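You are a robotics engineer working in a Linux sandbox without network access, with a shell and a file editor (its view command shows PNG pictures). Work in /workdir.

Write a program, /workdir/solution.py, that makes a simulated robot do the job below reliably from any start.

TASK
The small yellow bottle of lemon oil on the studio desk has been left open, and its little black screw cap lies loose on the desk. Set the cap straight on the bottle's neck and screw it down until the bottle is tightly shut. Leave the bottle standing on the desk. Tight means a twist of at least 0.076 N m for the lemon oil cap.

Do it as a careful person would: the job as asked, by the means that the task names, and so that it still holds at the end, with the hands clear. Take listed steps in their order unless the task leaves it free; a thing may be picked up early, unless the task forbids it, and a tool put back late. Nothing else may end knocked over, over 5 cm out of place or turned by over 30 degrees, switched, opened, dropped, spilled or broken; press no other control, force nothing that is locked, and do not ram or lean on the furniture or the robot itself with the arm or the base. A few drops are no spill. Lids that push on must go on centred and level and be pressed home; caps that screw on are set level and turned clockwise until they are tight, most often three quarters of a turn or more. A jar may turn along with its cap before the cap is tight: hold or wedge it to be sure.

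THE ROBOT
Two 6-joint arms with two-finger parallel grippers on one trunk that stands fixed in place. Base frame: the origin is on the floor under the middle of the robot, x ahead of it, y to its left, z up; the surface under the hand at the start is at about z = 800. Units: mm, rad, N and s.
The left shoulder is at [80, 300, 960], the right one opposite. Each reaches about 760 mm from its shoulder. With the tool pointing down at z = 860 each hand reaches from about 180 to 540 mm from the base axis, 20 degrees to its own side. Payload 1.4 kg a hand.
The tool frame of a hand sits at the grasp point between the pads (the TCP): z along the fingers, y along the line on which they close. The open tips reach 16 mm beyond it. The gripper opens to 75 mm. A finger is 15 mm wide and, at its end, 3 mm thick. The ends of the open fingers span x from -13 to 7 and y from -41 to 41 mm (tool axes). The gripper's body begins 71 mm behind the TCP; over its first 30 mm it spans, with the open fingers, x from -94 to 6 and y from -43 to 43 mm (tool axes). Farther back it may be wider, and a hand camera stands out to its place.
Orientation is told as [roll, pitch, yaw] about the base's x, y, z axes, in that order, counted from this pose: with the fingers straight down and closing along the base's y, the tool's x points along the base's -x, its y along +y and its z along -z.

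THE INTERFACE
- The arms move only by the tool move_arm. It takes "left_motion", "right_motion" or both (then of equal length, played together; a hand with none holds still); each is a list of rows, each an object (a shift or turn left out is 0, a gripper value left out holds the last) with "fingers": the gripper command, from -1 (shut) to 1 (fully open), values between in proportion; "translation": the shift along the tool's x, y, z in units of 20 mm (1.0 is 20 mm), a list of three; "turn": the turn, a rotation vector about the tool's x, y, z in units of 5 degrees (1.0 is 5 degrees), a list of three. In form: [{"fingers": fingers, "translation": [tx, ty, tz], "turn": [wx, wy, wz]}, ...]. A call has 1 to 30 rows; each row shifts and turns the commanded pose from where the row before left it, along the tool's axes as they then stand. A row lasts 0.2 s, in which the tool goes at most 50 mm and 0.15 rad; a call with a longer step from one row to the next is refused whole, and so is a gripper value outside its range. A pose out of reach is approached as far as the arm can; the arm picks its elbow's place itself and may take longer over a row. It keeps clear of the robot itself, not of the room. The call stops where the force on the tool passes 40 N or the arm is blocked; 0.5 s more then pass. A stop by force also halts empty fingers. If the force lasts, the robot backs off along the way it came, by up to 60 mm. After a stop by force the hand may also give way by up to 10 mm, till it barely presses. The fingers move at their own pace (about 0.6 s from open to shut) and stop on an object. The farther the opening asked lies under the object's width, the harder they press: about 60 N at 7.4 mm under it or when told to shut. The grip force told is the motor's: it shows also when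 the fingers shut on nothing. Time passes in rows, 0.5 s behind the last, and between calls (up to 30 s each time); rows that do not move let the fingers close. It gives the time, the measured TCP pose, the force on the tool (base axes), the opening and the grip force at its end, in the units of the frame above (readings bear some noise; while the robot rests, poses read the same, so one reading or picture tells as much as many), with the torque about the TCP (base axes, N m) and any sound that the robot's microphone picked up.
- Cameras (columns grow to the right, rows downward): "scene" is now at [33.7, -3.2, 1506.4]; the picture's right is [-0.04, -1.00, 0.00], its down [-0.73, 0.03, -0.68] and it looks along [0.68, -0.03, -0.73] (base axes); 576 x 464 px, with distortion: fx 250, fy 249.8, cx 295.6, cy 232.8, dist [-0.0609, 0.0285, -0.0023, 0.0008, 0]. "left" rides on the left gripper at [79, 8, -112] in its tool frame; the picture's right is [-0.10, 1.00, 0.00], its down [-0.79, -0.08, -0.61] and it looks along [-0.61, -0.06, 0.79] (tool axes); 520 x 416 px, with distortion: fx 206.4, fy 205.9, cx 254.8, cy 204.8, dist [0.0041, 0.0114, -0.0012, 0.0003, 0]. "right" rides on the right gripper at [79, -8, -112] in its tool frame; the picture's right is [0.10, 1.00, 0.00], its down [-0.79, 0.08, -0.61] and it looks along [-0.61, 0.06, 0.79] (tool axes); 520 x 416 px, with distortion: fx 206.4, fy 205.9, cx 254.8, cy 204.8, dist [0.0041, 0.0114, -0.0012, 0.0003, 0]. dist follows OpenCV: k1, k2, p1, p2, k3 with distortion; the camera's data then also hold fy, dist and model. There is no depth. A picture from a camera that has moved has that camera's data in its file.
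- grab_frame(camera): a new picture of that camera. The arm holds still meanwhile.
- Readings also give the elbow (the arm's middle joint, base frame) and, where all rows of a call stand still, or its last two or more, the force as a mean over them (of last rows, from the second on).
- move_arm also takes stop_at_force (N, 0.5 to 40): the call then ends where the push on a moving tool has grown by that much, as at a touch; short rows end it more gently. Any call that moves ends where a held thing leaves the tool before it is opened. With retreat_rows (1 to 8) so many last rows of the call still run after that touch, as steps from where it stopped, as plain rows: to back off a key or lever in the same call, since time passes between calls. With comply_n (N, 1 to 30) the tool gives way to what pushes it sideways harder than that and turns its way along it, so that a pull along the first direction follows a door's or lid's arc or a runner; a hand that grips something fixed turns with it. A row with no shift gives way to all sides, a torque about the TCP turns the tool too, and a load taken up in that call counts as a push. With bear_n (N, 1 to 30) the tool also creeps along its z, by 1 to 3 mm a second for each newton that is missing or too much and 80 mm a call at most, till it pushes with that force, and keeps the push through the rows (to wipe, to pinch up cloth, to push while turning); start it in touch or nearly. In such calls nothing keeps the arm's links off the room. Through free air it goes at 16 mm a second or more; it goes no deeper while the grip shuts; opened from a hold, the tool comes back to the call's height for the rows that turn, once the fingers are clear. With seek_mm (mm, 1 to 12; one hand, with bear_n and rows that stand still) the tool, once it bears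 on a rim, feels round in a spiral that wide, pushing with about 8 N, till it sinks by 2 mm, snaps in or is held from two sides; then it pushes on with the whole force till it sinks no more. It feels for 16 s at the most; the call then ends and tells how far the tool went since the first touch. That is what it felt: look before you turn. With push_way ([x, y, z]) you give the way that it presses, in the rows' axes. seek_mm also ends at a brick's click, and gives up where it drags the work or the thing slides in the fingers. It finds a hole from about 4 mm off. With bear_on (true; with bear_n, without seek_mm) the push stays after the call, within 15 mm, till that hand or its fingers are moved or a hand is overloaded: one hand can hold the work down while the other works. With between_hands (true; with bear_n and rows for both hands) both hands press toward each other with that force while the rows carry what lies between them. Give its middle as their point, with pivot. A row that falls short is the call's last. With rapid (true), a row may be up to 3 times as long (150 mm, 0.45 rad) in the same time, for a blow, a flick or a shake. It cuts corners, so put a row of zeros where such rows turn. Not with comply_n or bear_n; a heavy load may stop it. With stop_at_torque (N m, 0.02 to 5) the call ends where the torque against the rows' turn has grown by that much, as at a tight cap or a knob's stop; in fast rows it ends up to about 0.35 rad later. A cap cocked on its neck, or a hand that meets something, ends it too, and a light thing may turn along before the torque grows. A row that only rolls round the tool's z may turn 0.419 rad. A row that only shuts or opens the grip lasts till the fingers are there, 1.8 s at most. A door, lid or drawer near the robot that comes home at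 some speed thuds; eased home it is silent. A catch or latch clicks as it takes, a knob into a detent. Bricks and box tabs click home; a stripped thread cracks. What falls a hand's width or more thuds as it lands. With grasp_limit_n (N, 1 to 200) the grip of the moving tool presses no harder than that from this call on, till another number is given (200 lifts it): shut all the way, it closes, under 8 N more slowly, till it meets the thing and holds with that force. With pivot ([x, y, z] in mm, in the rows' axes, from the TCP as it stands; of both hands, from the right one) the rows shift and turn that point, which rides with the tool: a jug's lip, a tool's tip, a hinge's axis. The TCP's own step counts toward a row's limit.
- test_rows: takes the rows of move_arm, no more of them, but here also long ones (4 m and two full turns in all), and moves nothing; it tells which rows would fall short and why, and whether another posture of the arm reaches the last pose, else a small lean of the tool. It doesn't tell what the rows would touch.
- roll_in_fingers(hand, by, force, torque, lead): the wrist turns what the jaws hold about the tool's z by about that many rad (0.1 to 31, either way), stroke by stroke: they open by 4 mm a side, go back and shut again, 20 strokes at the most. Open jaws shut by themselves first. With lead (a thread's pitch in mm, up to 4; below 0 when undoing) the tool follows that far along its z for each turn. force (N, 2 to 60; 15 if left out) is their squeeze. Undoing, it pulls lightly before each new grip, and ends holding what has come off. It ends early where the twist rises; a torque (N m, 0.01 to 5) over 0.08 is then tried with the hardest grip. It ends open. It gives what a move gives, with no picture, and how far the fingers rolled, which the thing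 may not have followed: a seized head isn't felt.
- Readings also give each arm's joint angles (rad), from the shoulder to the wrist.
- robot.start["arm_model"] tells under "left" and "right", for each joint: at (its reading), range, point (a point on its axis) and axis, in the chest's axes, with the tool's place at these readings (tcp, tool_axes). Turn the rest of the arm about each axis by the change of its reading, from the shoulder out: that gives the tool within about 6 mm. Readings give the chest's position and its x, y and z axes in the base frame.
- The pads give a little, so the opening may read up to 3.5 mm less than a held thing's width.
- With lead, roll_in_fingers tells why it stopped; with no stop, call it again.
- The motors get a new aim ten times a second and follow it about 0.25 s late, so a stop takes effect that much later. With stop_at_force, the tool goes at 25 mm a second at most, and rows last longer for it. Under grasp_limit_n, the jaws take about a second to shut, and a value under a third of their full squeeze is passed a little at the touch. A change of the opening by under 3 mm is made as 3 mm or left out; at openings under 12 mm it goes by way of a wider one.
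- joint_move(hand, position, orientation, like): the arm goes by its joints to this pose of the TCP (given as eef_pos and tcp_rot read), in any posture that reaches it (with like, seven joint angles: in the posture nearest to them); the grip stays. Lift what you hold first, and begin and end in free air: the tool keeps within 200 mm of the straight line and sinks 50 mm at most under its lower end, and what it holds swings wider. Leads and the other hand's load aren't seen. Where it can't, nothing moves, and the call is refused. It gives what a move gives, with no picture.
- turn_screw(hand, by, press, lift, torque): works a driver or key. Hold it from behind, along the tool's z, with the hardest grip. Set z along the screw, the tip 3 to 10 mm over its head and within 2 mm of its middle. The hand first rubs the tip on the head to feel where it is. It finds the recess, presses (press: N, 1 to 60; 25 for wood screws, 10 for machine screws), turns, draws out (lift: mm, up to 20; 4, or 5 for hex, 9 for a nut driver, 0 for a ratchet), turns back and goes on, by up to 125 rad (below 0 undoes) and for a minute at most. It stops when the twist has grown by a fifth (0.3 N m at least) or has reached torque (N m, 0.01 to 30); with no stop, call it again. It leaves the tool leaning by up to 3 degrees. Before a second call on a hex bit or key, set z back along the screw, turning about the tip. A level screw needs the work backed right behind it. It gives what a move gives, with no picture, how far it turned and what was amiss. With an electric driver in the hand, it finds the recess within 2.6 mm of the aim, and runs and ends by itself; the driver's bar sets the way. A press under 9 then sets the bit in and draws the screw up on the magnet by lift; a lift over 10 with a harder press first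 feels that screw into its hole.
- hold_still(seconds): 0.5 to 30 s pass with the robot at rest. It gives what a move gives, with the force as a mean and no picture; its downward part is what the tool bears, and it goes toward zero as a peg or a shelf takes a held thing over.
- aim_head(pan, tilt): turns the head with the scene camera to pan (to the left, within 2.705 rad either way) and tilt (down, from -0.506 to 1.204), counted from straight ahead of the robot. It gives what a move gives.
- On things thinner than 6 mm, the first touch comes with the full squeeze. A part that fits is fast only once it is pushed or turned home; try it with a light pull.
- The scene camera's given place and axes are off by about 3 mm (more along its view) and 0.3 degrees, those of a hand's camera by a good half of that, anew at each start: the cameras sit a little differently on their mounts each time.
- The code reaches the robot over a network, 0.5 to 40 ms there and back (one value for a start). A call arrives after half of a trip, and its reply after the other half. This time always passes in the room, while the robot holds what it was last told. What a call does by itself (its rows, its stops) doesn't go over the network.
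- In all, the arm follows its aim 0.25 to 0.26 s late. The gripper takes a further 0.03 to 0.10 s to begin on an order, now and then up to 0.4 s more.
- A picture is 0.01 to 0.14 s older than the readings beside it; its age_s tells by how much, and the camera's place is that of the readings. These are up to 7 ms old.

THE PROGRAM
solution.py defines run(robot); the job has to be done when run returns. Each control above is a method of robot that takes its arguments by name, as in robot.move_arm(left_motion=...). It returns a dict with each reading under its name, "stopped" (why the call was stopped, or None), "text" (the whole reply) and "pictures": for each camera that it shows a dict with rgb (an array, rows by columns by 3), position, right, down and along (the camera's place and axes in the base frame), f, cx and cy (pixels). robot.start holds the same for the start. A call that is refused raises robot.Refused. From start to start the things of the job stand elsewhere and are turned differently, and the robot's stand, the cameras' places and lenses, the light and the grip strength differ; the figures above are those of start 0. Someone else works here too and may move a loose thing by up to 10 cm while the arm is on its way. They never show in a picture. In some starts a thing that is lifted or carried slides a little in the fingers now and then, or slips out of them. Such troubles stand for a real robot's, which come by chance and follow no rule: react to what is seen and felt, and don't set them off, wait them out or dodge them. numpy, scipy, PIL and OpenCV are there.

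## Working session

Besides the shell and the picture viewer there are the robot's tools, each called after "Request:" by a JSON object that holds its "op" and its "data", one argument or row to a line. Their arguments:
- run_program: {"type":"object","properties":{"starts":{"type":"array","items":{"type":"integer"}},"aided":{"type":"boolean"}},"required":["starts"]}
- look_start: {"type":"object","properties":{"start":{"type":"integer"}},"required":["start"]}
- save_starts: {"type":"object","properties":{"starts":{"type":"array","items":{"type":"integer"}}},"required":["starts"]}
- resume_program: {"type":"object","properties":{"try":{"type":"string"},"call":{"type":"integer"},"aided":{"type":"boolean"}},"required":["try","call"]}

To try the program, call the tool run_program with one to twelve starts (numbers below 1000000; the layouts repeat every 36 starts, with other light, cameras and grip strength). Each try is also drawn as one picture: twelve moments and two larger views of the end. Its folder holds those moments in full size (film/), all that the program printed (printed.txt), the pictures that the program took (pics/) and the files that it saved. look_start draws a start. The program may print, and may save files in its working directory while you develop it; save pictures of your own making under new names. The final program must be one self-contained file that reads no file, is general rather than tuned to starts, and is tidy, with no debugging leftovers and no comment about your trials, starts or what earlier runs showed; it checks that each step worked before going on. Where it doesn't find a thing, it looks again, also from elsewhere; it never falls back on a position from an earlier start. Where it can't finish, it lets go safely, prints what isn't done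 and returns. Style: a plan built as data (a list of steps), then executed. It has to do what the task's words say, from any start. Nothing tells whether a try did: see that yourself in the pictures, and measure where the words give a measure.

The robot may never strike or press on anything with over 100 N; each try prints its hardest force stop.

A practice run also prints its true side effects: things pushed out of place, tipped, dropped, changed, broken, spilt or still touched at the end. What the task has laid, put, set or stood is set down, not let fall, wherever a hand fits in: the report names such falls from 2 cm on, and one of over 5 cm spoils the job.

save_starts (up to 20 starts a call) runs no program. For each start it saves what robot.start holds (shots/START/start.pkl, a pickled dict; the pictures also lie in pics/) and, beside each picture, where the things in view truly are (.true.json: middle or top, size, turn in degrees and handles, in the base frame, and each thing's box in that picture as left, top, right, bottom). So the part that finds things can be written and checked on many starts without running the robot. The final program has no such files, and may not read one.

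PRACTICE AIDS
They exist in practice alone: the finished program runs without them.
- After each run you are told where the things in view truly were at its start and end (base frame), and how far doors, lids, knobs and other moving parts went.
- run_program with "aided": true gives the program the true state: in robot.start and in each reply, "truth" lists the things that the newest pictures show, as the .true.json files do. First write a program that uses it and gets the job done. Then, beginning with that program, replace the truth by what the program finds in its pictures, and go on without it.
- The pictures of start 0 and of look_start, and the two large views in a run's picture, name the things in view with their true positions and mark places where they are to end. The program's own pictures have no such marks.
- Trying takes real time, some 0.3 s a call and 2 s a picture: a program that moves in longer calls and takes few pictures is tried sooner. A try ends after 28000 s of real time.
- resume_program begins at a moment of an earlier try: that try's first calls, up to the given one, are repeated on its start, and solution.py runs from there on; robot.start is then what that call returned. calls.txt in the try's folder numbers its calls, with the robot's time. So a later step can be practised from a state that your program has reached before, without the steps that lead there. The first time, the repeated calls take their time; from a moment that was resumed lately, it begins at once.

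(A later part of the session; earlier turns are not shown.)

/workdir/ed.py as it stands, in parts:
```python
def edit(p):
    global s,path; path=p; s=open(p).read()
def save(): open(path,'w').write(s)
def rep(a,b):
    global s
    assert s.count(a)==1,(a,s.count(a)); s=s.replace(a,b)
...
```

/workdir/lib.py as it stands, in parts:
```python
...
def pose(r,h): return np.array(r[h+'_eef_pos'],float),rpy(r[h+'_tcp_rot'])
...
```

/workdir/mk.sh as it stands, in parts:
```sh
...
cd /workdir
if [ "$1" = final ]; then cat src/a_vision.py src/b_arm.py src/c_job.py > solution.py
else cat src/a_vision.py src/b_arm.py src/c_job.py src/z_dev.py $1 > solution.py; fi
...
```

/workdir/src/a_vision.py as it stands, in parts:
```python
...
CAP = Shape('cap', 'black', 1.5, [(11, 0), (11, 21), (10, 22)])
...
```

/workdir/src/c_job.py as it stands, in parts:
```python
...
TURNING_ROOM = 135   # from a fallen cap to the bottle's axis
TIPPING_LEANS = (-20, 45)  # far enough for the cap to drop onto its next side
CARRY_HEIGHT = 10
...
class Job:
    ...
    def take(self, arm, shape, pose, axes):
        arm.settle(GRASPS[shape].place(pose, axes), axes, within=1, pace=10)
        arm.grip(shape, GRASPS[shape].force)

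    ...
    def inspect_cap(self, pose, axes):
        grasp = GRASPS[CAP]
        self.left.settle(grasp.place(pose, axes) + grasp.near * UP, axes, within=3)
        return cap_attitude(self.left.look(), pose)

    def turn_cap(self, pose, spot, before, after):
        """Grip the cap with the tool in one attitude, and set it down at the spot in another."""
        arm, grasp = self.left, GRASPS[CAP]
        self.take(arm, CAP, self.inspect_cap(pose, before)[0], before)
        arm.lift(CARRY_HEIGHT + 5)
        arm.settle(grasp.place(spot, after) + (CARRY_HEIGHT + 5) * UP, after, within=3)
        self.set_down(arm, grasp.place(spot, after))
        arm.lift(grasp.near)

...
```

```bash
cd /workdir; cat src/a_vision.py
```

```text
"""Screw the black cap onto the lemon oil bottle.

The right hand stands the bottle where the left hand can work upright above it.
The left hand sets the cap on the neck by its own camera, runs it down in
strokes and tightens it while it presses the bottle onto the desk.
Units: mm, N, N m; angles in degrees.
"""
from collections import namedtuple

import cv2
import numpy as np
from scipy.ndimage import gaussian_filter1d, map_coordinates
from scipy.spatial.transform import Rotation

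DESK = 800.0
UP = np.array([0.0, 0.0, 1.0])


class Trouble(Exception):
    """A step did not have the effect that it should have."""


# ---------------------------------------------------------------- geometry

def unit(vector):
    return vector / np.linalg.norm(vector, axis=-1, keepdims=True)


def heading(yaw):
    return np.array([np.cos(np.radians(yaw)), np.sin(np.radians(yaw)), 0.0])


def tipped(axis):
    """The shortest rotation that takes the vertical to this axis."""
    return Rotation.align_vectors([axis], [UP])[0].as_matrix()


def angle_between(a, b):
    return np.degrees(np.arccos(np.clip(unit(a) @ unit(b), -1, 1)))


def square(middle, reach, pitch):
    """A level grid of points around the middle."""
    marks = np.arange(-reach, reach + 1, pitch)
    x, y = np.meshgrid(marks, marks)
    return middle + np.column_stack([x.ravel(), y.ravel(), np.zeros(x.size)])


def nearest_on_way(start, end, points):
    way = end - start
    share = np.clip((points - start) @ way / max(way @ way, 1e-6), 0, 1)
    return start + np.multiply.outer(share, way)


def at_height(point, height):
    return np.append(point[:2], height)


def level_distance(a, b):
    return np.linalg.norm((a - b)[..., :2], axis=-1)


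class Pose(namedtuple('Pose', 'foot axis')):
    """Where a round thing is: the middle of its bottom, and its axis."""

    def at(self, height):
        return self.foot + height * self.axis

    def carry(self, points):
        return self.foot + points @ tipped(self.axis).T


class Shape:
    """A round thing made of convex parts, each a list of (radius, height)."""

    def __init__(self, name, colour, lone, *parts):
        self.name, self.colour, self.lone = name, colour, lone
        self.radius, self.body = max(parts[0])
        self.height = parts[-1][-1][1]
        self.parts = [np.vstack([r * CIRCLE + h * UP for r, h in part]) for part in parts]

    def solids(self, pose):
        return [pose.carry(part) for part in self.parts]


CIRCLE = np.array([heading(yaw) for yaw in range(0, 360, 6)])
BOTTLE = Shape('bottle', 'yellow', 0.5, [(22.2, 0), (23, 2), (23, 69.8), (9.8, 86.3)],
               [(7.9, 86.3), (7.9, 104)], [(7.9, 104)])
CAP = Shape('cap', 'black', 1.5, [(11, 0), (11, 21), (10, 22)])
DESK_PITCH = 4
EDGE_NOISE = 0.6
DESK_GRID = square(np.array([460, -40, DESK]), 280, DESK_PITCH)
DESK_SIDE = int(np.sqrt(len(DESK_GRID)))


# ------------------------------------------------------------------ vision

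class View:
    """One picture with its camera, and what in it is hidden by the own hand."""

    def __init__(self, picture, lean=np.eye(3), pivot=np.zeros(3)):
        self.rgb = picture['rgb'].astype(np.float32)
        self.origin = pivot + lean @ (np.array(picture['position']) - pivot)
        axes = [picture['right'], picture['down'], picture['along']]
        self.axes = Rotation.from_matrix(axes).as_matrix() @ lean.T
        self.focal = np.array([picture['f'], picture.get('fy', picture['f'])])
        self.centre = np.array([picture['cx'], picture['cy']])
        self.distortion = picture.get('dist', [0] * 5)
        self.hidden = np.zeros(self.rgb.shape[:2], np.uint8)
        r, g, b = cv2.split(cv2.GaussianBlur(self.rgb, (0, 0), 0.7))
        warmth = np.log(np.maximum(r - b, 0) + 12)
        self.maps = {'yellow': np.clip((2 * g - r - b) / (r + g + b + 30) / 0.15, -0.3, 1),
                     'black': (np.log(100) - warmth) / 1.5}

    def project(self, points):
        local = (points - self.origin) @ self.axes.T
        flat = local[..., :2] / np.maximum(local[..., 2:], 1)
        x, y = np.moveaxis(np.clip(flat, -2, 2), -1, 0)
        k1, k2, p1, p2, k3 = self.distortion
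        rr = x * x + y * y
        gain = 1 + rr * (k1 + rr * (k2 + rr * k3))
        bent = [x * gain + 2 * p1 * x * y + p2 * (rr + 2 * x * x),
                y * gain + 2 * p2 * x * y + p1 * (rr + 2 * y * y)]
        return np.stack(bent, -1) * self.focal + self.centre

    def mask(self, solids, margin):
        """The pixels covered by convex solids, each given by its corners."""
        mask = np.zeros_like(self.hidden)
        for corners in solids:
            hull = cv2.convexHull(np.round(self.project(corners)).astype(np.int32))
            cv2.fillConvexPoly(mask, hull, 1)
        return cv2.dilate(mask, cv2.getStructuringElement(cv2.MORPH_ELLIPSE, (2 * margin + 1,) * 2))


def sample(image, pixels, outside=0.0):
    where = [pixels[..., 1], pixels[..., 0]]
    return map_coordinates(image, where, output=np.float32, order=1, cval=outside)


def search(view, shape, feet):
    """How well the shape, standing upright, shows at each of these places."""
    sight = unit(feet + shape.body / 2 * UP - view.origin)
    across = unit(np.cross(sight, UP))
    frames = np.stack([across, np.cross(UP, across), np.cross(across, sight), 0 * sight + UP], 1)
    r, h, gap = shape.radius, shape.body, 6
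    inside = [(s * r, 0, 0, level * h) for s in (-0.6, 0, 0.6) for level in (0.2, 0.5, 0.8)]
    inside += [(s * r, -0.5 * r, 0, 0.1 * h) for s in (-0.4, 0.4)]
    inside += [(s * r, 0.2 * r, 0, h) for s in (-0.4, 0.4)]
    around = [(s * (r + gap), 0, 0, level * h) for s in (-1, 1) for level in (0, 0.5, 1)]
    around += [(x * (r + gap), -y * r, -y * gap, 0) for x, y, _ in map(heading, (45, 90, 135))]
    around += [(x * (r + gap), y * r, y * gap, h) for x, y, _ in map(heading, (45, 135))]
    around += [(0, r, gap, shape.height)]

    def colours(offsets):
        pixels = view.project(feet[:, None] + np.array(offsets) @ frames)
        seen = sample(view.hidden, pixels, outside=1) < 0.5
        return np.ma.array(sample(view.maps[shape.colour], pixels), mask=~seen)

    inner, outer = colours(inside), colours(around)
    score = inner.mean(1) - outer.mean(1) - shape.lone * outer.std(1)
    return np.where((inner.count(1) >= 9) & (outer.count(1) >= 7), score.filled(-1), -1)


def outline(view, shape, pose, hidden):
    """Visible points of the parts' outlines, in the shape's frame.

    Also gives their normals in the picture, and which of them lie before another part.
    Of those, only the rim of a flat top shows well enough to be used.
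    """
    solids, found = shape.solids(pose), []
    from_above = angle_between(view.origin - pose.at(shape.height), pose.axis) < 70
    for index, part in enumerate(shape.parts):
        pixels = view.project(solids[index])
        hull = cv2.convexHull(pixels.astype(np.float32), returnPoints=False)[:, 0]
        hull = np.append(hull, hull[0])
        edges = np.diff(pixels[hull], axis=0)
        run = np.append(0, np.cumsum(np.linalg.norm(edges, axis=1)))
        marks = np.arange(0.5, run[-1], 1.5)
        points = np.column_stack([np.interp(marks, run, column) for column in part[hull].T])
        normals = unit(edges[np.searchsorted(run, marks) - 1] @ [[0, -1], [1, 0]])
        pixels = view.project(pose.carry(points))
        inner = sample(view.mask(solids[:index], 0), pixels + 1.5 * normals) > 0.5
        covered = sample(hidden | view.mask(solids[index + 1:], 1), pixels, outside=1) > 0.5
        seen = ~covered & (~inner | (from_above and np.ptp(part[:, 2]) == 0))
        found.append((points[seen], normals[seen], inner[seen]))
    return [np.concatenate(column) for column in zip(*found)]


def find_edges(view, shape, pixels, normals, inner, reach):
    """How far out along each normal the shape's edge lies, and how clear it is (0 to 1)."""
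    steps = np.arange(-reach - 2, reach + 2.01, 0.25)
    lines = pixels[:, None] + steps[:, None] * normals[:, None]
    colour = np.stack([sample(channel, lines) for channel in cv2.split(view.rgb)], -1)
    slope = np.linalg.norm(gaussian_filter1d(colour, 2.5, axis=1, order=1), axis=-1) * 4
    member = sample(view.maps[shape.colour], lines)
    drop = np.clip(member[:, :-16] - member[:, 16:], 0, 0.6) / 0.6
    drop[inner] = reach <= 3
    before, here, after = slope[:, 7:-9], slope[:, 8:-8], slope[:, 9:-7]
    clarity = ((here >= before) & (here > after)) * drop * here ** 2 / (here ** 2 + 80)
    best = np.arange(len(pixels)), clarity.argmax(1)
    bend = np.maximum(2 * here - before - after, 1e-3)[best]
    shift = np.clip((after - before)[best] / bend / 2, -0.5, 0.5)
    return steps[8:-8][best[1]] + 0.25 * shift, clarity[best]


def fit(view, shape, guess, spread, covered=()):
    """Refine a pose by the outline; gives it with the share of the outline that agrees.

    spread tells how far off the guess may be: sideways, in height and in tilt.
    """
    def placed(change):
        return Pose(guess.foot + change[:3], unit(guess.axis + np.append(change[3:], 0)))

    hidden = view.hidden | view.mask(covered, 2)
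    prior = np.diag(np.array([spread[0], spread[0], spread[1], *np.radians([spread[2]] * 2)]) ** -2.0)
    change = np.zeros(5)
    for reach in (7, 5, 3, 2, 1.5):
        points, normals, inner = outline(view, shape, placed(change), hidden)
        if np.sum(~inner) < 12:
            return guess, 0.0
        pixels = view.project(placed(change).carry(points))
        offsets, clarity = find_edges(view, shape, pixels, normals, inner, reach)
        edges = pixels + offsets[:, None] * normals

        def misses(trial):
            return np.sum((view.project(placed(trial).carry(points)) - edges) * normals, axis=1)

        miss = misses(change)
        slopes = np.column_stack([(misses(change + d) - miss) / 1e-3 for d in 1e-3 * np.eye(5)])
        for _ in range(6):
            weighted = slopes.T * clarity / (1 + (miss / (0.25 * reach)) ** 2) / EDGE_NOISE ** 2
            step = -np.linalg.solve(weighted @ slopes + prior, weighted @ miss + prior @ change)
            change, miss = change + step, miss + slopes @ step
    if angle_between(placed(change).axis, guess.axis) > 12:
        return guess, 0.0
    return placed(change), np.mean(((np.abs(miss) < 0.8) & (clarity > 0.05))[~inner])


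def best_fit(view, shape, guesses, spread):
    return max((fit(view, shape, guess, spread) for guess in guesses), key=lambda result: result[1])


def find(view, shape, feet, spread, least_merit=0.2):
    """The pose of the shape, if it stands at one of these places, else None."""
    scores = search(view, shape, feet)
    best, best_merit = None, least_merit
    for _ in range(3):
        foot, score = feet[scores.argmax()], scores.max()
        if score <= best_merit:
            break
        pose, _ = fit(view, shape, Pose(foot, UP), spread)
        pose, support = fit(view, shape, pose, spread)
        if score * support > best_merit:
            best, best_merit = pose, score * support
        scores = np.where(level_distance(feet, foot) < 1.5 * shape.radius, -1, scores)
    return best


def fit_near(view, shape, guess):
    """The best fit of the standing shape around the guess, in a hand's picture."""
    spread = (10, 8, 4 if shape is BOTTLE else 1)
    feet = np.vstack([square(guess.foot + rise * UP, 42, 3) for rise in range(-24, 25, 8)])
    starts = [start for start in (guess, find(view, shape, feet, spread)) if start]
    return fit(view, shape, best_fit(view, shape, starts, spread)[0], spread)


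def find_again(view, shape, guess):
    """The pose of the shape, if it still stands near the guess, else None."""
    pose, support = fit_near(view, shape, guess)
    return pose if support > 0.45 else None


def cap_attitude(view, guess):
    """A close look at the loose cap. Gives its place, as if it stood, and its axis.

    The axis is up if it stands on its rim, down if its hollow shows, and level if it lies.
    """
    half = CAP.height / 2
    standing, support = fit_near(view, CAP, guess)
    starts = [Pose(standing.at(half) - half * axis, axis) for axis in map(heading, range(0, 180, 15))]
    lying, lying_support = best_fit(view, CAP, starts, (4, 8, 5))
    if lying_support > max(support, 0.7):
        return Pose(lying.at(half) - half * UP, UP), lying.axis
    if support <= 0.45:
        raise Trouble('the cap is not where it was')
    rings = standing.at(CAP.height) + np.multiply.outer([6, 9], CIRCLE)
    inside, rim = sample(view.rgb.sum(2) + 3, view.project(rings))
    return standing, UP if np.percentile(inside / rim, 75) > 0.62 else -UP


def free_room(view, bottle, cap):
    """For each point of DESK_GRID, the distance to the desk's edge or to any other thing."""
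    ours = view.mask(BOTTLE.solids(bottle) + (CAP.solids(cap) if cap else []), 3)
    pixels = view.project(DESK_GRID)
    warmth = sample(view.rgb[..., 0] - view.rgb[..., 2], pixels)
    wood = warmth > 0.45 * np.percentile(warmth, 70)
    free = (wood | (sample(ours, pixels) > 0)).reshape(DESK_SIDE, DESK_SIDE)
    between_arms = np.abs(DESK_GRID[::DESK_SIDE, 1]) < 160
    before_edge = free[between_arms].mean(0) < 0.45
    room = cv2.distanceTransform(np.uint8(free & ~before_edge), cv2.DIST_L2, 5) * DESK_PITCH
    patches = cv2.connectedComponents(np.uint8(room > 20))[1].ravel()
    return room.ravel() * (patches == patches[room.argmax()])
```

```bash
cd /workdir; cat src/b_arm.py; cat src/z_dev.py; cat x4.py; cat x3.py; cat ed.py; cat ev2.py
```

```text
# -------------------------------------------------------------------- arms

DOWNWARD = np.diag([-1.0, 1.0, -1.0])
FULL_OPENING = 75
LIGHT_TOUCH, TOUCH = 4.2, 10  # upward pushes that are more than the joints' friction
JOINT_STIFFNESS = np.array([80, 80, 80, 80, 10, 10, 10])  # N m per rad


def facing(yaw, lean=0, roll=0):
    """Tool axes: fingers down, leaning out toward yaw; unrolled, the camera is on the other side."""
    return Rotation.from_euler('zyz', [roll, -lean, yaw], degrees=True).as_matrix() @ DOWNWARD


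def row(offset, turn):
    return {'translation': list(offset / 20), 'turn': list(np.degrees(turn) / 5)}


class Arm:
    """One soft arm. It is steered from its readings, levelled by what its camera sees."""

    def __init__(self, robot, side):
        self.robot, self.side, self.reading = robot, side, robot.start
        self.model = robot.start['arm_model'][side]
        self.base = np.append(np.add(self.model['point'][0], robot.start['chest position'])[:2], DESK)
        self.levelling = np.eye(3)
        self.holding = None

    def read(self, name):
        return np.array(self.reading[f'{self.side}_{name}'], float)

    @property
    def position(self):
        return self.read('eef_pos')

    @property
    def read_axes(self):
        return Rotation.from_euler('xyz', self.read('tcp_rot')).as_matrix() @ DOWNWARD

    @property
    def axes(self):
        return self.levelling @ self.read_axes

    def reach(self, points):
        return level_distance(points, self.base)

    def bearing(self, point):
        x, y, _ = point - self.base
        return np.degrees(np.arctan2(y, x))

    def ahead(self, yaw, reach, height):
        return self.base + reach * heading(yaw) + height * UP

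    def play(self, rows, **options):
        try:
            self.reading = self.robot.move_arm(**{f'{self.side}_motion': rows}, **options)
        except self.robot.Refused as refusal:
            raise Trouble(f'the {self.side} arm refused a move: {refusal}')
        if self.holding and not self.holds(self.holding):
            lost, self.holding = self.holding, None
            raise Trouble(f'the {lost.name} is not in the fingers')
        if self.reading['stopped']:
            raise Trouble(f'the {self.side} arm was stopped: {self.reading["stopped"]}')

    def holds(self, shape):
        return 0.8 < self.read('gripper_width') / (2 * shape.radius) < 1.45

    def shift(self, offset, turn=np.zeros(3), pace=20, **options):
        """Shift the commanded pose in the base frame, and turn it about the tool's axes."""
        count = int(max(np.linalg.norm(offset) / pace, np.linalg.norm(turn) / 0.1)) + 1
        axes, rows = self.read_axes, []
        for _ in range(count):
            rows.append(row(offset @ axes / count, turn / count))
            axes = axes @ Rotation.from_rotvec(turn / count).as_matrix()
        for first in range(0, count, 30):
            self.play(rows[first:first + 30], **options)

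    def turn_to(self, axes):
        return Rotation.from_matrix(self.axes.T @ axes).as_rotvec()

    def move(self, position, axes, pace=20):
        for _ in range(6):
            self.shift(position - self.position, self.turn_to(axes), pace)
            if np.linalg.norm(position - self.position) < 30 and np.linalg.norm(self.turn_to(axes)) < 0.2:
                return
        raise Trouble(f'the {self.side} arm fell short of its way')

    def settle(self, position, axes, within=1.5, pace=20):
        """Move, then take out what friction and sag have left."""
        self.move(position, axes, pace)
        added = np.zeros(3)
        for allowed in [within] * 9 + [2 * within] * 6:
            miss = position - self.position
            if np.linalg.norm(miss) < allowed or np.linalg.norm(added) > 25:
                break
            self.shift(miss * [0.6, 0.6, 1], 0.6 * self.turn_to(axes))
            added += miss * [0.6, 0.6, 1]
        if np.linalg.norm(position - self.position) > within + 5:
            raise Trouble(f'the {self.side} arm does not get to its place')

    def creep(self, rise, place, axes):
        """One small step up or down, along the vertical through this place."""
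        self.shift((place - self.position) * [0.5, 0.5, 0] + rise * UP, self.turn_to(axes) / 2)

    def lift(self, height):
        place, axes = self.position, self.axes
        for _ in range(int(height / 4) + 12):
            self.creep(4, place, axes)
            if self.position[2] > place[2] + height:
                return
        raise Trouble(f'the {self.side} hand does not rise')

    def lower(self, place):
        """Go down toward the place till the tool is borne, and take the load off again."""
        axes, heights = self.axes, []
        while self.position[2] > place[2] - 20:
            heights.append(self.position[2])
            patience = 4 if heights[-1] < place[2] + 4 else 9
            stalled = len(heights) > patience and heights[-1 - patience] - heights[-1] < 1.5
            if stalled or self.read('ft_force')[2] > TOUCH:
                return self.bear(0, self.position, axes)
            self.creep(-4, place, axes)
        raise Trouble(f'the {self.side} hand meets nothing on its way down')

    def chain(self, angles):
        """The tool's place (m) and axes at these joint angles, and how each joint moves and turns it."""
        turn, offset, joints = np.eye(3), np.zeros(3), []
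        for point, axis, change in zip(self.model['point'], self.model['axis'], angles - self.model['at']):
            point, axis = turn @ point + offset, turn @ axis
            joints.append((point, axis))
            step = Rotation.from_rotvec(axis * change).as_matrix()
            turn, offset = step @ turn, point + step @ (offset - point)
        tcp = turn @ self.model['tcp'] + offset
        motions = np.array([[*np.cross(axis, tcp - point) / 1000, *axis] for point, axis in joints])
        return tcp / 1000, turn @ np.transpose(self.model['tool_axes']), motions

    def command_for(self, angles, load):
        """The pose to command for the soft joints to stay at these angles while they press down."""
        return self.chain(angles - load * self.chain(angles)[2][:, 2] / JOINT_STIFFNESS)[:2]

    def press(self, force, place, axes):
        """Go half the way toward these axes, the vertical through this place, and this downward push."""
        angles, load = self.read('joint angles'), self.read('ft_force')[2]
        way = np.append((place - self.position) * [1e-3, 1e-3, 0], self.read_axes @ self.turn_to(axes))
        change = np.linalg.lstsq(self.chain(angles)[2].T, way / 2, rcond=1e-2)[0]
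        start, frame = self.command_for(angles, load)
        end, end_frame = self.command_for(angles + change, load + np.clip((force - load) / 2, -4, 4))
        turn = Rotation.from_matrix(frame.T @ end_frame).as_rotvec()
        self.play([row(1000 * (end - start) @ frame, turn)])

    def bear(self, force, place, axes):
        """Bring the downward push to this force, with the tool kept to this place and these axes."""
        for _ in range(14):
            self.press(force, place, axes)
            if abs(self.read('ft_force')[2] - force) < 1.5:
                break

    def open(self, width=FULL_OPENING):
        self.holding = None
        self.play([{'fingers': 2 * width / FULL_OPENING - 1}])

    def grip(self, shape, force):
        self.play([{'fingers': -1}, {}, {}], grasp_limit_n=force)
        if not self.holds(shape):
            raise Trouble(f'the fingers missed the {shape.name}')
        self.holding = shape

    def look(self):
        self.play([{}])
        picture = self.robot.grab_frame(camera=self.side)['pictures'][self.side]
        view = View(picture, self.levelling, self.position)
        half = self.read('gripper_width') / 2
        fingers = [[(x, side * (half + y), z) for x, y, z in FINGER] for side in (-1, 1)]
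        view.hidden = view.mask([self.position + np.array(corners) @ self.axes.T
                                 for corners in fingers + [PALM]], 3)
        return view

    def level_by(self, bottle):
        """The standing bottle shows the true vertical. Gives its pose after the correction."""
        back = tipped(bottle.axis).T
        self.levelling = back @ self.levelling
        return Pose(self.position + back @ (bottle.foot - self.position), UP)


FINGER = [(5, 0, 14), (-5, 0, 14), (5, 3, 14), (-5, 3, 14), (6, 0, -70), (6, 26, -45), (6, 26, -70),
          (-60, 0, -30), (-85, 0, -45), (-85, 26, -45), (-85, 0, -70)]
PALM = [(x, y, z) for x in (-94, 8) for y in (-50, 50) for z in (-68, -100)]


# ======================= development logging =======================
import builtins, pickle, functools, traceback
np.set_printoptions(precision=1, suppress=True, linewidth=170)
_f = open('log.txt', 'w'); _L = {'pics': [], 'fits': []}; _S = {'calls': 0, 'truth': ''}
def _log(*a):
    if not _S.get('quiet') or 'aim_cap' in a[0] or '!' in a[0]: builtins.print(*a, file=_f, flush=True)
def print(*a): builtins.print(*a); _log('PRINT', *a)
class _Proxy:
    def __init__(s, r): s._r = r; s.start = r.start; s.Refused = r.Refused
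    def __getattr__(s, n):
        f = getattr(s._r, n)
        def g(**k):
            _S['calls'] += 1; r = f(**k)
            if n == 'grab_frame':
                t = {x['name'][10:]: x for x in r.get('truth') or [] if 'lemon' in x['name']}
                _L['pics'].append((k['camera'], r['pictures'][k['camera']], t))
                _log(f" pic{len(_L['pics'])-1} @{_S['calls']} {k['camera']}", *[f"{a[0]}{[int(c) for c in v['centre']]} t{v['tilt']} y{int(v['yaw'])}" for a, v in t.items()])
            elif 'text' in r:
                e = [l for l in r['text'].split('\n') if not l.startswith(('left_', 'right_', 'chest', 'head', 'time', 'left joints', 'right joints'))]
                e = [l for l in e if not l.startswith('stops so far')]
                if e and 'bear_n' not in k and n == 'move_arm': _log('   !', ' | '.join(x[:200] for x in e))
                _L.setdefault('moves', []).append((_S['calls'], n, k, {a: b for a, b in r.items() if a not in ('pictures', 'truth', 'arm_model')}))
            return r
        return g
_fit = fit
def fit(view, shape, guess, spread, covered=()):
    p, q = _fit(view, shape, guess, spread, covered)
    _L['fits'].append(dict(pic=len(_L['pics']) - 1, shape=shape.name, guess=tuple(guess), spread=spread, covered=covered, pose=tuple(p), q=q, origin=view.origin, axes=view.axes, hidden=np.packbits(view.hidden)))
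    if _L['pics'][-1][0] != 'scene' or q > .5: _log(f"    fit{len(_L['fits'])-1} {shape.name} {p.foot} ax{np.degrees(p.axis[:2])} q{q:.2f}")
    return p, q
def _wrap(cls, name, show):
    f = getattr(cls, name)
    @functools.wraps(f)
    def g(s, *a, **k):
        c = _S['calls']; r = f(s, *a, **k); _log(f"  {name} @{c}-{_S['calls']}", show(s, r, *a, **k)); return r
    setattr(cls, name, g)
_wrap(Arm, 'lower', lambda s, r, *a, **k: f'{s.position} F{s.read("ft_force")}')
_wrap(Arm, 'lift', lambda s, r, *a, **k: f'{s.position} F{s.read("ft_force")}')
_wrap(Arm, 'grip', lambda s, r, *a, **k: f'{s.side} {s.position} w{s.read("gripper_width")} lev{np.degrees(s.levelling[:2, 2])}')
_wrap(Job, 'approach', lambda s, r, *a: f'{r[0].foot} {r[1].foot}')
_wrap(Job, 'turn_cap', lambda s, r, *a: '')
_wrap(Job, 'ease_off', lambda s, r, *a: f'{s.left.position} spot {s.work_spot} F{s.left.read("ft_force")}')
_wrap(Job, 'rim_height', lambda s, r: f'{r:.2f}')
def _aim(s, r, aim):
    c = Pose(*_L['fits'][-2]['pose']); u = unit((c.foot - _L['fits'][-2]['origin']) * [1, 1, 0]); M = np.array([u, np.cross(UP, u), UP]); t = _L['pics'][-1][2]
    tr = M @ (np.array(t['bottle']['centre']) - t['cap']['centre'] + [0, 0, 63]) if len(t) == 2 else ''
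    _L.setdefault('aims', []).append((M @ r, tr, s.false_gap, len(_L['fits']) - 1))
    return f"p{len(_L['pics'])-1} f{len(_L['fits'])-1} way{M @ r} true{tr} cap{(c.foot - s.left.position) @ s.left.axes} q{_L['fits'][-2]['q']:.1f},{_L['fits'][-1]['q']:.1f} fg{s.false_gap:.1f}"
_wrap(Job, 'aim_cap', _aim)
def _quiet(f):
    def g(*a):
        _S['quiet'] = True
        try: return f(*a)
        finally: _S['quiet'] = False
    return g
Job.aim_cap = _quiet(Job.aim_cap)
_att = _quiet(cap_attitude)
def cap_attitude(view, guess):
    n = len(_L['fits']); p, a = _att(view, guess); Q = [F['q'] for F in _L['fits'][n:]]
    _log(f"  attitude f{n} {p.foot} axis{np.round(a, 2)} yaw{np.degrees(np.arctan2(a[1], a[0])):.0f} stand{Q[-13]:.2f} lie{max(Q[-12:]):.2f}"); return p, a
def _tw(s, r, *a, **k):
    m = [x for x in _L['moves'] if x[1] == 'move_arm']; g = max(i for i, x in enumerate(m) if 'grasp_limit_n' in x[2])
    return f'{r:.3f} Tz ' + ' '.join(('*' if 'grasp_limit_n' in x[2] else '') + str(round(100 * x[3]['left_ft_torque'][2])) for x in m[g - 6:])
_wrap(Job, 'stroke', _tw)
def _step(name, f):
    def g(job): _log('==', name, '@', _S['calls']); return f(job)
    return g
PLAN, RECOVERY = [[Step(p.name, p.needed, _step(p.name, p.action)) for p in P] for P in (PLAN, RECOVERY)]
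_run = run
def run(robot):
    try: _run(_Proxy(robot))
    except Exception: _log(traceback.format_exc()); raise
    finally: pickle.dump(_L, open('log.pkl', 'wb'))

# ---- fault injection: the cap is first laid on its side, askew, and the job is not told
_done = set()
def _lay(job):
    _done.add(1)
    _, spot, up = job.approach(job.left, CAP, job.cap, 0); yaw = job.left.bearing(spot.foot)
    job.turn_cap(spot, spot, *[facing(yaw, lean) for lean in TIPPING_LEANS])
    at = 0
    for x in {497: [45], 439: [90], 401: [70, 70], 562: [25], 587: [60, 60]}.get(_SEED, [60]):
        job.turn_cap(spot, spot, facing(yaw, 0, -at), facing(yaw, 0, -at - x)) if not at else job.turn_cap(spot, spot, facing(yaw, 0, 90 - at), facing(yaw, 0, 90 - at - x))
        at += x
    job.fallen = False; _log('!!!! INJECT askew', at)
    raise Trouble('laid askew')
_k = [s.name for s in PLAN].index('turn the cap the right way up'); _s = PLAN[_k]
PLAN[_k] = Step(_s.name, _s.needed, lambda job: _s.action(job) if _done else _lay(job))
_init = Job.__init__
def _init2(s, r): _init(s, r); s.fallen = True
Job.__init__ = _init2
class _Enough(Exception): pass
def _stop(job): raise _Enough
PLAN[[s.name for s in PLAN].index('bring the hand above the bottle')] = Step('stop', Job.always, _stop)
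ROUNDS = 5
_run2 = run
def run(robot):
    global _SEED
    _SEED = int([t for t in robot.start['truth'] if 'lemon oil bottle' in t['name']][0]['centre'][0])
    try: _run2(robot)
    except _Enough: print('picked the cap up')

# ---- fault injection: the cap is let fall once, from a height and with a roll that depend on the layout
_done = set()
def _drop(job):
    arm = job.left; now = arm.bearing(arm.position); rng = np.random.default_rng(_SEED)
    h, roll = 150, {497: 30, 439: 95, 401: 60, 562: 80, 587: 45, 407: 110}.get(_SEED, 70)
    if h < 150: roll = 0
    arm.settle(arm.ahead(now, min(arm.reach(arm.position), 375), h), facing(now, HIGH_LEAN), within=4)
    arm.settle(arm.position, facing(now + roll, 6) if roll > 50 else facing(now, 4, roll), within=4)
    _log('!!!! INJECT', h, roll)
    arm.play([{'fingers': 0}]); arm.play([{'fingers': -1}, {}])
for _i, _s in enumerate(PLAN):
    if _s.name == 'bring the hand above the bottle':
        def _act(job, s=_s):
            if not _done: _done.add(1); _drop(job)
            return s.action(job)
        PLAN[_i] = Step(_s.name, _s.needed, _act)
class _Enough(Exception): pass
def _stop(job): raise _Enough
if 'STOP_EARLY':
    PLAN[[s.name for s in PLAN].index('set the cap on the neck')] = Step('stop', Job.always, _stop)
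ROUNDS = 5
_run2 = run
def run(robot):
    global _SEED
    _SEED = int([t for t in robot.start['truth'] if 'lemon oil bottle' in t['name']][0]['centre'][0])
    try: _run2(robot)
    except _Enough: print('reached the hover again')
def edit(p):
    global s,path; path=p; s=open(p).read()
def save(): open(path,'w').write(s)
def rep(a,b):
    global s
    assert s.count(a)==1,(a,s.count(a)); s=s.replace(a,b)
def between(a,b,new):
    global s
    i=s.index(a); j=s.index(b,i); s=s[:i]+new+s[j:]
import sys,glob,re
for d in sorted(glob.glob(f'runs/{int(sys.argv[1]):03d}_start'+(sys.argv[2] if len(sys.argv)>2 else '*'))):
    print('####',d); t=open(d+'/log.txt').read(); t=t[t.find('INJECT')-5:] if 'INJECT' in t else t
    last=''
    for l in t.split('\n'):
        m=re.search(r' c\[.*',l)
        if l.startswith(' pic'):
            if m: last=m.group(0)
        elif 'attitude' in l: print(re.sub(r' axis\[.*? (\S+) ?\]',r' z\1',l[11:110]),'|',last)
        elif re.search(r'INJECT|PRINT|^== (move|bring|turn|stand|put)|!|Error',l): print(l[:150], last if 'INJECT' not in l else '')
```

```bash
cd /workdir; python ev2.py 40; python ev2.py 39 | head -120
```

```text
#### runs/040_start130
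== move the bottle out of the way @ 10  c[430, 40, 811] t0 y-90
== bring the fallen cap where it can be turned @ 63  c[430, 40, 811] t0 y-90
f40 [430.6  34.7 795.8] z1. yaw0 stand0.96 lie0.67 |  c[430, 40, 811] t0 y-90
f59 [429.9  32.3 799.4] z1. yaw0 stand1.00 lie0.76 |  c[430, 40, 811] t0 y-90
f98 [342.8  37.8 789.6] z1. yaw0 stand0.91 lie0.75 |  c[341, 66, 811] t0 y-96
f117 [335.8  53.3 796.5] z1. yaw0 stand1.00 lie0.55 |  c[341, 66, 811] t0 y-96
   ! left hand out of reach, approached as far as the arm can: row 1 (row 1: joint 4 at its end (1 is at the shoulder); short by 3.0 mm and 0.035 rad)  c[341, 66, 811] t0 y-96
   ! left hand out of reach, approached as far as the arm can: row 1 (row 1: joint 4 at its end (1 is at the shoulder); short by 4.0 mm and 0.017 rad)  c[341, 66, 811] t0 y-96
   ! left hand out of reach, approached as far as the arm can: row 1 (row 1: joint 4 at its end (1 is at the shoulder); short by 4.0 mm and 0.017 rad)  c[341, 66, 811] t0 y-96
   ! left hand out of reach, approached as far as the arm can: row 1 (row 1: joint 4 at its end (1 is at the shoulder); short by 5.0 mm and 0.017 rad)  c[341, 66, 811] t0 y-96
   ! left hand out of reach, approached as far as the arm can: row 1 (row 1: joint 4 at its end (1 is at the shoulder); short by 5.0 mm and 0.017 rad)  c[341, 66, 811] t0 y-96
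   ! left hand out of reach, approached as far as the arm can: row 1 (row 1: joint 4 at its end (1 is at the shoulder); short by 7.0 mm and 0.017 rad)  c[341, 66, 811] t0 y-96
PRINT Could not turn the cap the right way up: the left arm does not get to its place.  c[341, 66, 811] t0 y-96
   ! left hand out of reach, approached as far as the arm can: row 1 (row 1: joint 4 at its end (1 is at the shoulder); short by 9.0 mm and 0.0 rad)  c[341, 66, 811] t0 y-96
== turn the cap the right way up @ 140  c[341, 66, 811] t0 y-96
f152 [337.3  53.5 791.4] z1. yaw0 stand0.92 lie0.65 |  c[341, 66, 811] t0 y-96
f169 [337.7  56.8 796.7] z1. yaw0 stand0.92 lie0.65 |  c[341, 66, 811] t0 y-96
f186 [338.2  56.9 797. ] z1. yaw0 stand0.87 lie0.64 |  c[341, 66, 811] t0 y-96
== stand the cap within upright reach @ 167  c[341, 66, 811] t0 y-96
f223 [342.4  52.9 793.8] z1. yaw0 stand0.90 lie0.72 |  c[341, 66, 811] t0 y-96
f242 [338.7  54.2 798.2] z1. yaw0 stand0.93 lie0.74 |  c[341, 66, 811] t0 y-96
== stand the bottle within upright reach @ 209  c[375, 43, 811] t0 y-96
f295 [374.   34.9 795.4] z1. yaw0 stand0.88 lie0.67 |  c[375, 43, 811] t0 y-96
f312 [372.1  34.7 797.7] z1. yaw0 stand0.90 lie0.59 |  c[375, 43, 811] t0 y-96
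f329 [372.2  34.7 797.7] z1. yaw0 stand0.89 lie0.62 |  c[375, 43, 811] t0 y-96
PRINT picked the cap up  c[375, 43, 811] t0 y-96
#### runs/040_start139
!!!! INJECT askew 90 
PRINT Could not turn the cap the right way up: laid askew. 
== stand the cap within upright reach @ 179  c[371, 122, 811] t90 y155
f160 [372.  121.1 802.3] z0. yaw57 stand0.47 lie0.91 |  c[371, 122, 811] t90 y155
f179 [372.2 120.4 802. ] z0. yaw58 stand0.58 lie0.89 |  c[371, 122, 811] t90 y155
== stand the bottle within upright reach @ 222  c[420, 118, 811] t90 y159
f236 [420.5 119.4 801.9] z0. yaw62 stand0.60 lie0.83 |  c[420, 118, 811] t90 y159
f255 [419.4 117.3 803.1] z0. yaw62 stand0.62 lie0.81 |  c[420, 118, 811] t90 y159
f274 [419.6 117.2 802.9] z0. yaw63 stand0.60 lie0.81 |  c[420, 118, 811] t90 y159
PRINT Could not pick the cap up: the cap does not stand on its rim.  c[420, 118, 811] t90 y159
== move the bottle out of the way @ 293  c[420, 118, 811] t90 y159
== bring the fallen cap where it can be turned @ 344  c[420, 118, 811] t90 y159
f335 [420.9 119.9 799.3] z0. yaw63 stand0.56 lie0.87 |  c[420, 118, 811] t90 y159
f354 [419.6 118.9 803.3] z0. yaw61 stand0.65 lie0.92 |  c[420, 118, 811] t90 y159
== turn the cap the right way up @ 386  c[371, 118, 811] t90 y157
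f393 [372.1 119.3 801.3] z0. yaw60 stand0.60 lie0.91 |  c[371, 118, 811] t90 y157
f412 [371.3 117.  802.6] z0. yaw60 stand0.64 lie0.85 |  c[371, 118, 811] t90 y157
f431 [371.3 117.  803.4] z0. yaw60 stand0.62 lie0.92 |  c[371, 118, 811] t90 y157
f450 [376.  108.1 799.8] z0. yaw60 stand0.71 lie0.89 |  c[371, 118, 811] t90 y157
f469 [370.1 115.4 800.7] z0. yaw150 stand0.70 lie1.00 |  c[369, 116, 811] t90 y-113
f488 [367.6 115.1 804.7] z0. yaw150 stand0.52 lie0.88 |  c[369, 116, 811] t90 y-113
f505 [375.8 110.1 800.3] z-1. yaw-180 stand0.91 lie0.68 |  c[375, 112, 811] t180 y-114
f524 [377.7 109.6 788.3] z1. yaw0 stand0.74 lie0.60 |  c[375, 112, 811] t180 y-114
PRINT Could not turn the cap the right way up: the left arm does not get to its place.  c[375, 112, 811] t180 y-114
   ! left hand out of reach, approached as far as the arm can: row 7 (row 7: joint 4 at its end (1 is at the shoulder); short by 20.0 mm and 0.0 rad)  c[375, 112, 811] t180 y-114
== bring the fallen cap where it can be turned @ 514  c[375, 112, 811] t180 y-114
f559 [376.1 116.  796.4] z-1. yaw-180 stand0.98 lie0.62 |  c[375, 112, 811] t180 y-114
f576 [379.3 111.5 796.4] z-1. yaw-180 stand0.79 lie0.77 |  c[375, 112, 811] t180 y-114
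== turn the cap the right way up @ 563  c[373, 116, 811] t180 y-115
f611 [376.7 118.9 796.1] z-1. yaw-180 stand0.96 lie0.63 |  c[373, 116, 811] t180 y-115
f628 [374.2 115.8 802.2] z-1. yaw-180 stand1.00 lie0.66 |  c[373, 116, 811] t180 y-115
f645 [373.9 115.  802.2] z-1. yaw-180 stand1.00 lie0.68 |  c[373, 116, 811] t180 y-115
f662 [374.1 114.5 801.1] z-1. yaw-180 stand0.75 lie0.58 |  c[373, 116, 811] t180 y-115
f679 [371.4 129.8 801.1] z0. yaw144 stand0.65 lie1.00 |  c[369, 129, 811] t90 y-119
f698 [368.5 131.  804.6] z0. yaw145 stand0.57 lie0.97 |  c[369, 129, 811] t90 y-119
f715 [377.6 111.7 802. ] z1. yaw0 stand1.00 lie0.67 |  c[377, 112, 811] t0 y-171
== stand the cap within upright reach @ 683  c[377, 112, 811] t0 y-171
f750 [380.7 111.5 798.2] z1. yaw0 stand1.00 lie0.71 |  c[377, 112, 811] t0 y-171
f767 [379.2 110.6 801. ] z1. yaw0 stand1.00 lie0.75 |  c[377, 112, 811] t0 y-171
== stand the bottle within upright reach @ 724  c[422, 114, 811] t0 y-169
f818 [423.4 115.2 801.7] z1. yaw0 stand1.00 lie0.62 |  c[422, 114, 811] t0 y-169
f835 [422.2 113.  802.1] z1. yaw0 stand1.00 lie0.65 |  c[422, 114, 811] t0 y-169
f852 [422.  113.2 802.6] z1. yaw0 stand1.00 lie0.60 |  c[422, 114, 811] t0 y-169
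PRINT picked the cap up  c[422, 114, 811] t0 y-169
#### runs/040_start149
!!!! INJECT askew 140 
PRINT Could not turn the cap the right way up: laid askew. 
== stand the cap within upright reach @ 196  c[343, 69, 811] t90 y95
f171 [342.9  52.6 805.2] z0. yaw-1 stand0.59 lie1.00 |  c[343, 69, 811] t90 y95
f192 [345.1  51.9 805.4] z0. yaw-1 stand0.54 lie0.99 |  c[343, 69, 811] t90 y95
== stand the bottle within upright reach @ 235  c[385, 35, 811] t90 y92
f247 [386.1  21.  805.6] z0. yaw-4 stand0.60 lie1.00 |  c[385, 35, 811] t90 y92
f266 [386.2  19.5 804. ] z0. yaw-4 stand0.57 lie1.00 |  c[385, 35, 811] t90 y92
f285 [386.6  19.4 803.7] z0. yaw-4 stand0.55 lie1.00 |  c[385, 35, 811] t90 y92
PRINT Could not pick the cap up: the cap does not stand on its rim.  c[385, 35, 811] t90 y92
== move the bottle out of the way @ 298  c[385, 35, 811] t90 y92
== bring the fallen cap where it can be turned @ 343  c[385, 35, 811] t90 y92
f344 [385.2  21.1 805.6] z0. yaw-3 stand0.53 lie1.00 |  c[385, 35, 811] t90 y92
f365 [387.3  19.2 805.8] z0. yaw-3 stand0.52 lie0.92 |  c[385, 35, 811] t90 y92
== turn the cap the right way up @ 387  c[347, 60, 811] t90 y89
f410 [347.7  49.7 804.9] z0. yaw-6 stand0.55 lie1.00 |  c[347, 60, 811] t90 y89
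f429 [348.1  45.9 803.2] z0. yaw-7 stand0.51 lie1.00 |  c[347, 60, 811] t90 y89
f450 [348.   45.7 803.1] z0. yaw-7 stand0.59 lie1.00 |  c[347, 60, 811] t90 y89
f471 [353.6  49.8 819. ] z0. yaw-6 stand0.46 lie0.72 |  c[347, 60, 811] t90 y89
f490 [355.   36.2 804.4] z0. yaw48 stand0.67 lie0.90 |  c[355, 50, 811] t90 y145
f509 [358.1  27.3 806.9] z0. yaw48 stand0.78 lie0.95 |  c[355, 50, 811] t90 y145
f528 [346.   45.8 802.9] z0. yaw140 stand0.75 lie0.99 |  c[344, 59, 811] t90 y-124
f547 [341.4  46.4 800.3] z0. yaw139 stand0.60 lie0.93 |  c[344, 59, 811] t90 y-124
f564 [344.   45.1 803.6] z-1. yaw-180 stand0.94 lie0.66 |  c[342, 59, 811] t180 y-171
f581 [344.1  40.4 769.8] z0. yaw137 stand0.70 lie0.72 |  c[342, 59, 811] t180 y-171
PRINT Could not turn the cap the right way up: the left arm does not get to its place.  c[342, 59, 811] t180 y-171
== turn the cap the right way up @ 550  c[342, 59, 811] t180 y-171
f618 [343.5  51.6 804.6] z-1. yaw-180 stand0.98 lie0.72 |  c[342, 59, 811] t180 y-171
f635 [343.4  46.9 804.8] z-1. yaw-180 stand0.96 lie0.66 |  c[342, 59, 811] t180 y-171
f652 [343.1  45.9 805.2] z-1. yaw-180 stand0.99 lie0.67 |  c[342, 59, 811] t180 y-171
f669 [343.4  43.7 790.8] z1. yaw0 stand0.82 lie0.58 |  c[342, 59, 811] t180 y-171
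f686 [333.1  46.6 803.4] z0. yaw134 stand0.68 lie0.93 |  c[332, 58, 811] t90 y-130
f705 [329.8  46.2 801.6] z0. yaw133 stand0.60 lie0.99 |  c[332, 58, 811] t90 y-130
f722 [343.3  47.8 804.8] z1. yaw0 stand0.96 lie0.69 |  c[342, 60, 811] t0 y-54
== stand the cap within upright reach @ 669  c[342, 60, 811] t0 y-54
f757 [339.8  42.  805.3] z1. yaw0 stand0.98 lie0.80 |  c[342, 60, 811] t0 y-54
f774 [342.1  42.3 806.4] z1. yaw0 stand1.00 lie0.74 |  c[342, 60, 811] t0 y-54
== stand the bottle within upright reach @ 709  c[385, 39, 811] t0 y-53
f825 [385.1  25.1 805.6] z1. yaw0 stand1.00 lie0.76 |  c[385, 39, 811] t0 y-53
f842 [385.4  23.6 804.2] z1. yaw0 stand1.00 lie0.63 |  c[385, 39, 811] t0 y-53
f859 [385.3  23.7 804.7] z1. yaw0 stand1.00 lie0.68 |  c[385, 39, 811] t0 y-53
PRINT picked the cap up  c[385, 39, 811] t0 y-53
#### runs/039_start130
!!!! INJECT 150 30 
   ! heard: thud 
PRINT Could not bring the hand above the bottle: the cap is not in the fingers. 
f126 [371.3  62.9 797.3] z1. yaw0 stand0.89 lie0.89 |  c[373, 71, 811] t0 y-65
== bring the hand above the bottle @ 172  c[373, 71, 811] t0 y-65
PRINT reached the hover again  c[358, 0, 928] t1 y4
#### runs/039_start132
!!!! INJECT 150 80 
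   ! heard: thud 
PRINT Could not bring the hand above the bottle: the cap is not in the fingers. 
f120 [449.6 189.1 798.7] z-1. yaw-180 stand0.99 lie0.99 |  c[447, 189, 811] t180 y-72
PRINT Could not pick the cap up: the cap does not stand on its rim.  c[447, 189, 811] t180 y-72
== move the bottle out of the way @ 173  c[447, 189, 811] t180 y-72
== bring the fallen cap where it can be turned @ 215  c[447, 189, 811] t180 y-72
== turn the cap the right way up @ 270  c[339, 74, 811] t180 y-95
f221 [341.9  69.7 801.5] z-1. yaw-180 stand0.94 lie1.00 |  c[339, 74, 811] t180 y-95
f239 [340.5  68.5 798. ] z1. yaw0 stand0.57 lie0.74 |  c[339, 74, 811] t180 y-95
f257 [334.9  73.2 798.8] z0. yaw138 stand0.68 lie1.00 |  c[333, 78, 811] t90 y-129
f277 [332.5  74.4 798. ] z0. yaw139 stand0.60 lie0.99 |  c[333, 78, 811] t90 y-129
f295 [337.8  69.  801.8] z1. yaw0 stand0.90 lie0.94 |  c[336, 74, 811] t0 y-162
== stand the cap within upright reach @ 372  c[336, 74, 811] t0 y-162
== stand the bottle within upright reach @ 425  c[384, 51, 811] t0 y-161
f387 [386.2  47.5 801.4] z1. yaw0 stand1.00 lie1.00 |  c[384, 51, 811] t0 y-161
== bring the hand above the bottle @ 488  c[384, 51, 811] t0 y-161
PRINT reached the hover again  c[349, -4, 930] t1 y-92
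#### runs/039_start139
!!!! INJECT 150 95 
   ! heard: thud 
PRINT Could not bring the hand above the bottle: the cap is not in the fingers. 
== stand the cap within upright reach @ 146  c[404, 265, 811] t90 y120
PRINT Could not stand the cap within upright reach: the cap is not where it was.  c[404, 265, 811] t90 y120
PRINT Could not pick the cap up: the cap is not where it was.  c[404, 265, 811] t90 y120
== stand the cap within upright reach @ 213  c[404, 265, 811] t90 y120
PRINT Could not stand the cap within upright reach: the cap is not where it was.  c[404, 265, 811] t90 y120
PRINT Could not pick the cap up: the cap is not where it was.  c[404, 265, 811] t90 y120
PRINT Could not stand the bottle back in its place: the cap is not to be seen.  c[404, 265, 811] t90 y120
PRINT Could not withdraw: the cap is not to be seen.  c[404, 265, 811] t90 y120
PRINT Not done: the cap is not screwed tight.  c[404, 265, 811] t90 y120
#### runs/039_start149
!!!! INJECT 150 60 
   ! heard: thud 
PRINT Could not bring the hand above the bottle: the cap is not in the fingers. 
f120 [409.9 105.9 803.4] z1. yaw0 stand1.00 lie1.00 |  c[408, 117, 811] t0 y-35
== bring the hand above the bottle @ 167  c[408, 117, 811] t0 y-35
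PRINT reached the hover again  c[371, 19, 928] t0 y29
```

```bash
cd /workdir; python - <<'E'
import ed
ed.edit('src/c_job.py')
ed.rep("""        self.take(arm, CAP, self.inspect_cap(pose, before)[0], before)
""","""        seen, _ = self.inspect_cap(pose, before)
        self.take(arm, CAP, seen if abs(seen.foot[2] - pose.foot[2]) < 6 else pose, before)
""")
ed.rep("TIPPING_LEANS = (-20, 45)","TIPPING_LEANS = (-17, 48)")
ed.save()
E
./mk.sh x4.py
```

```text
(no output)
```

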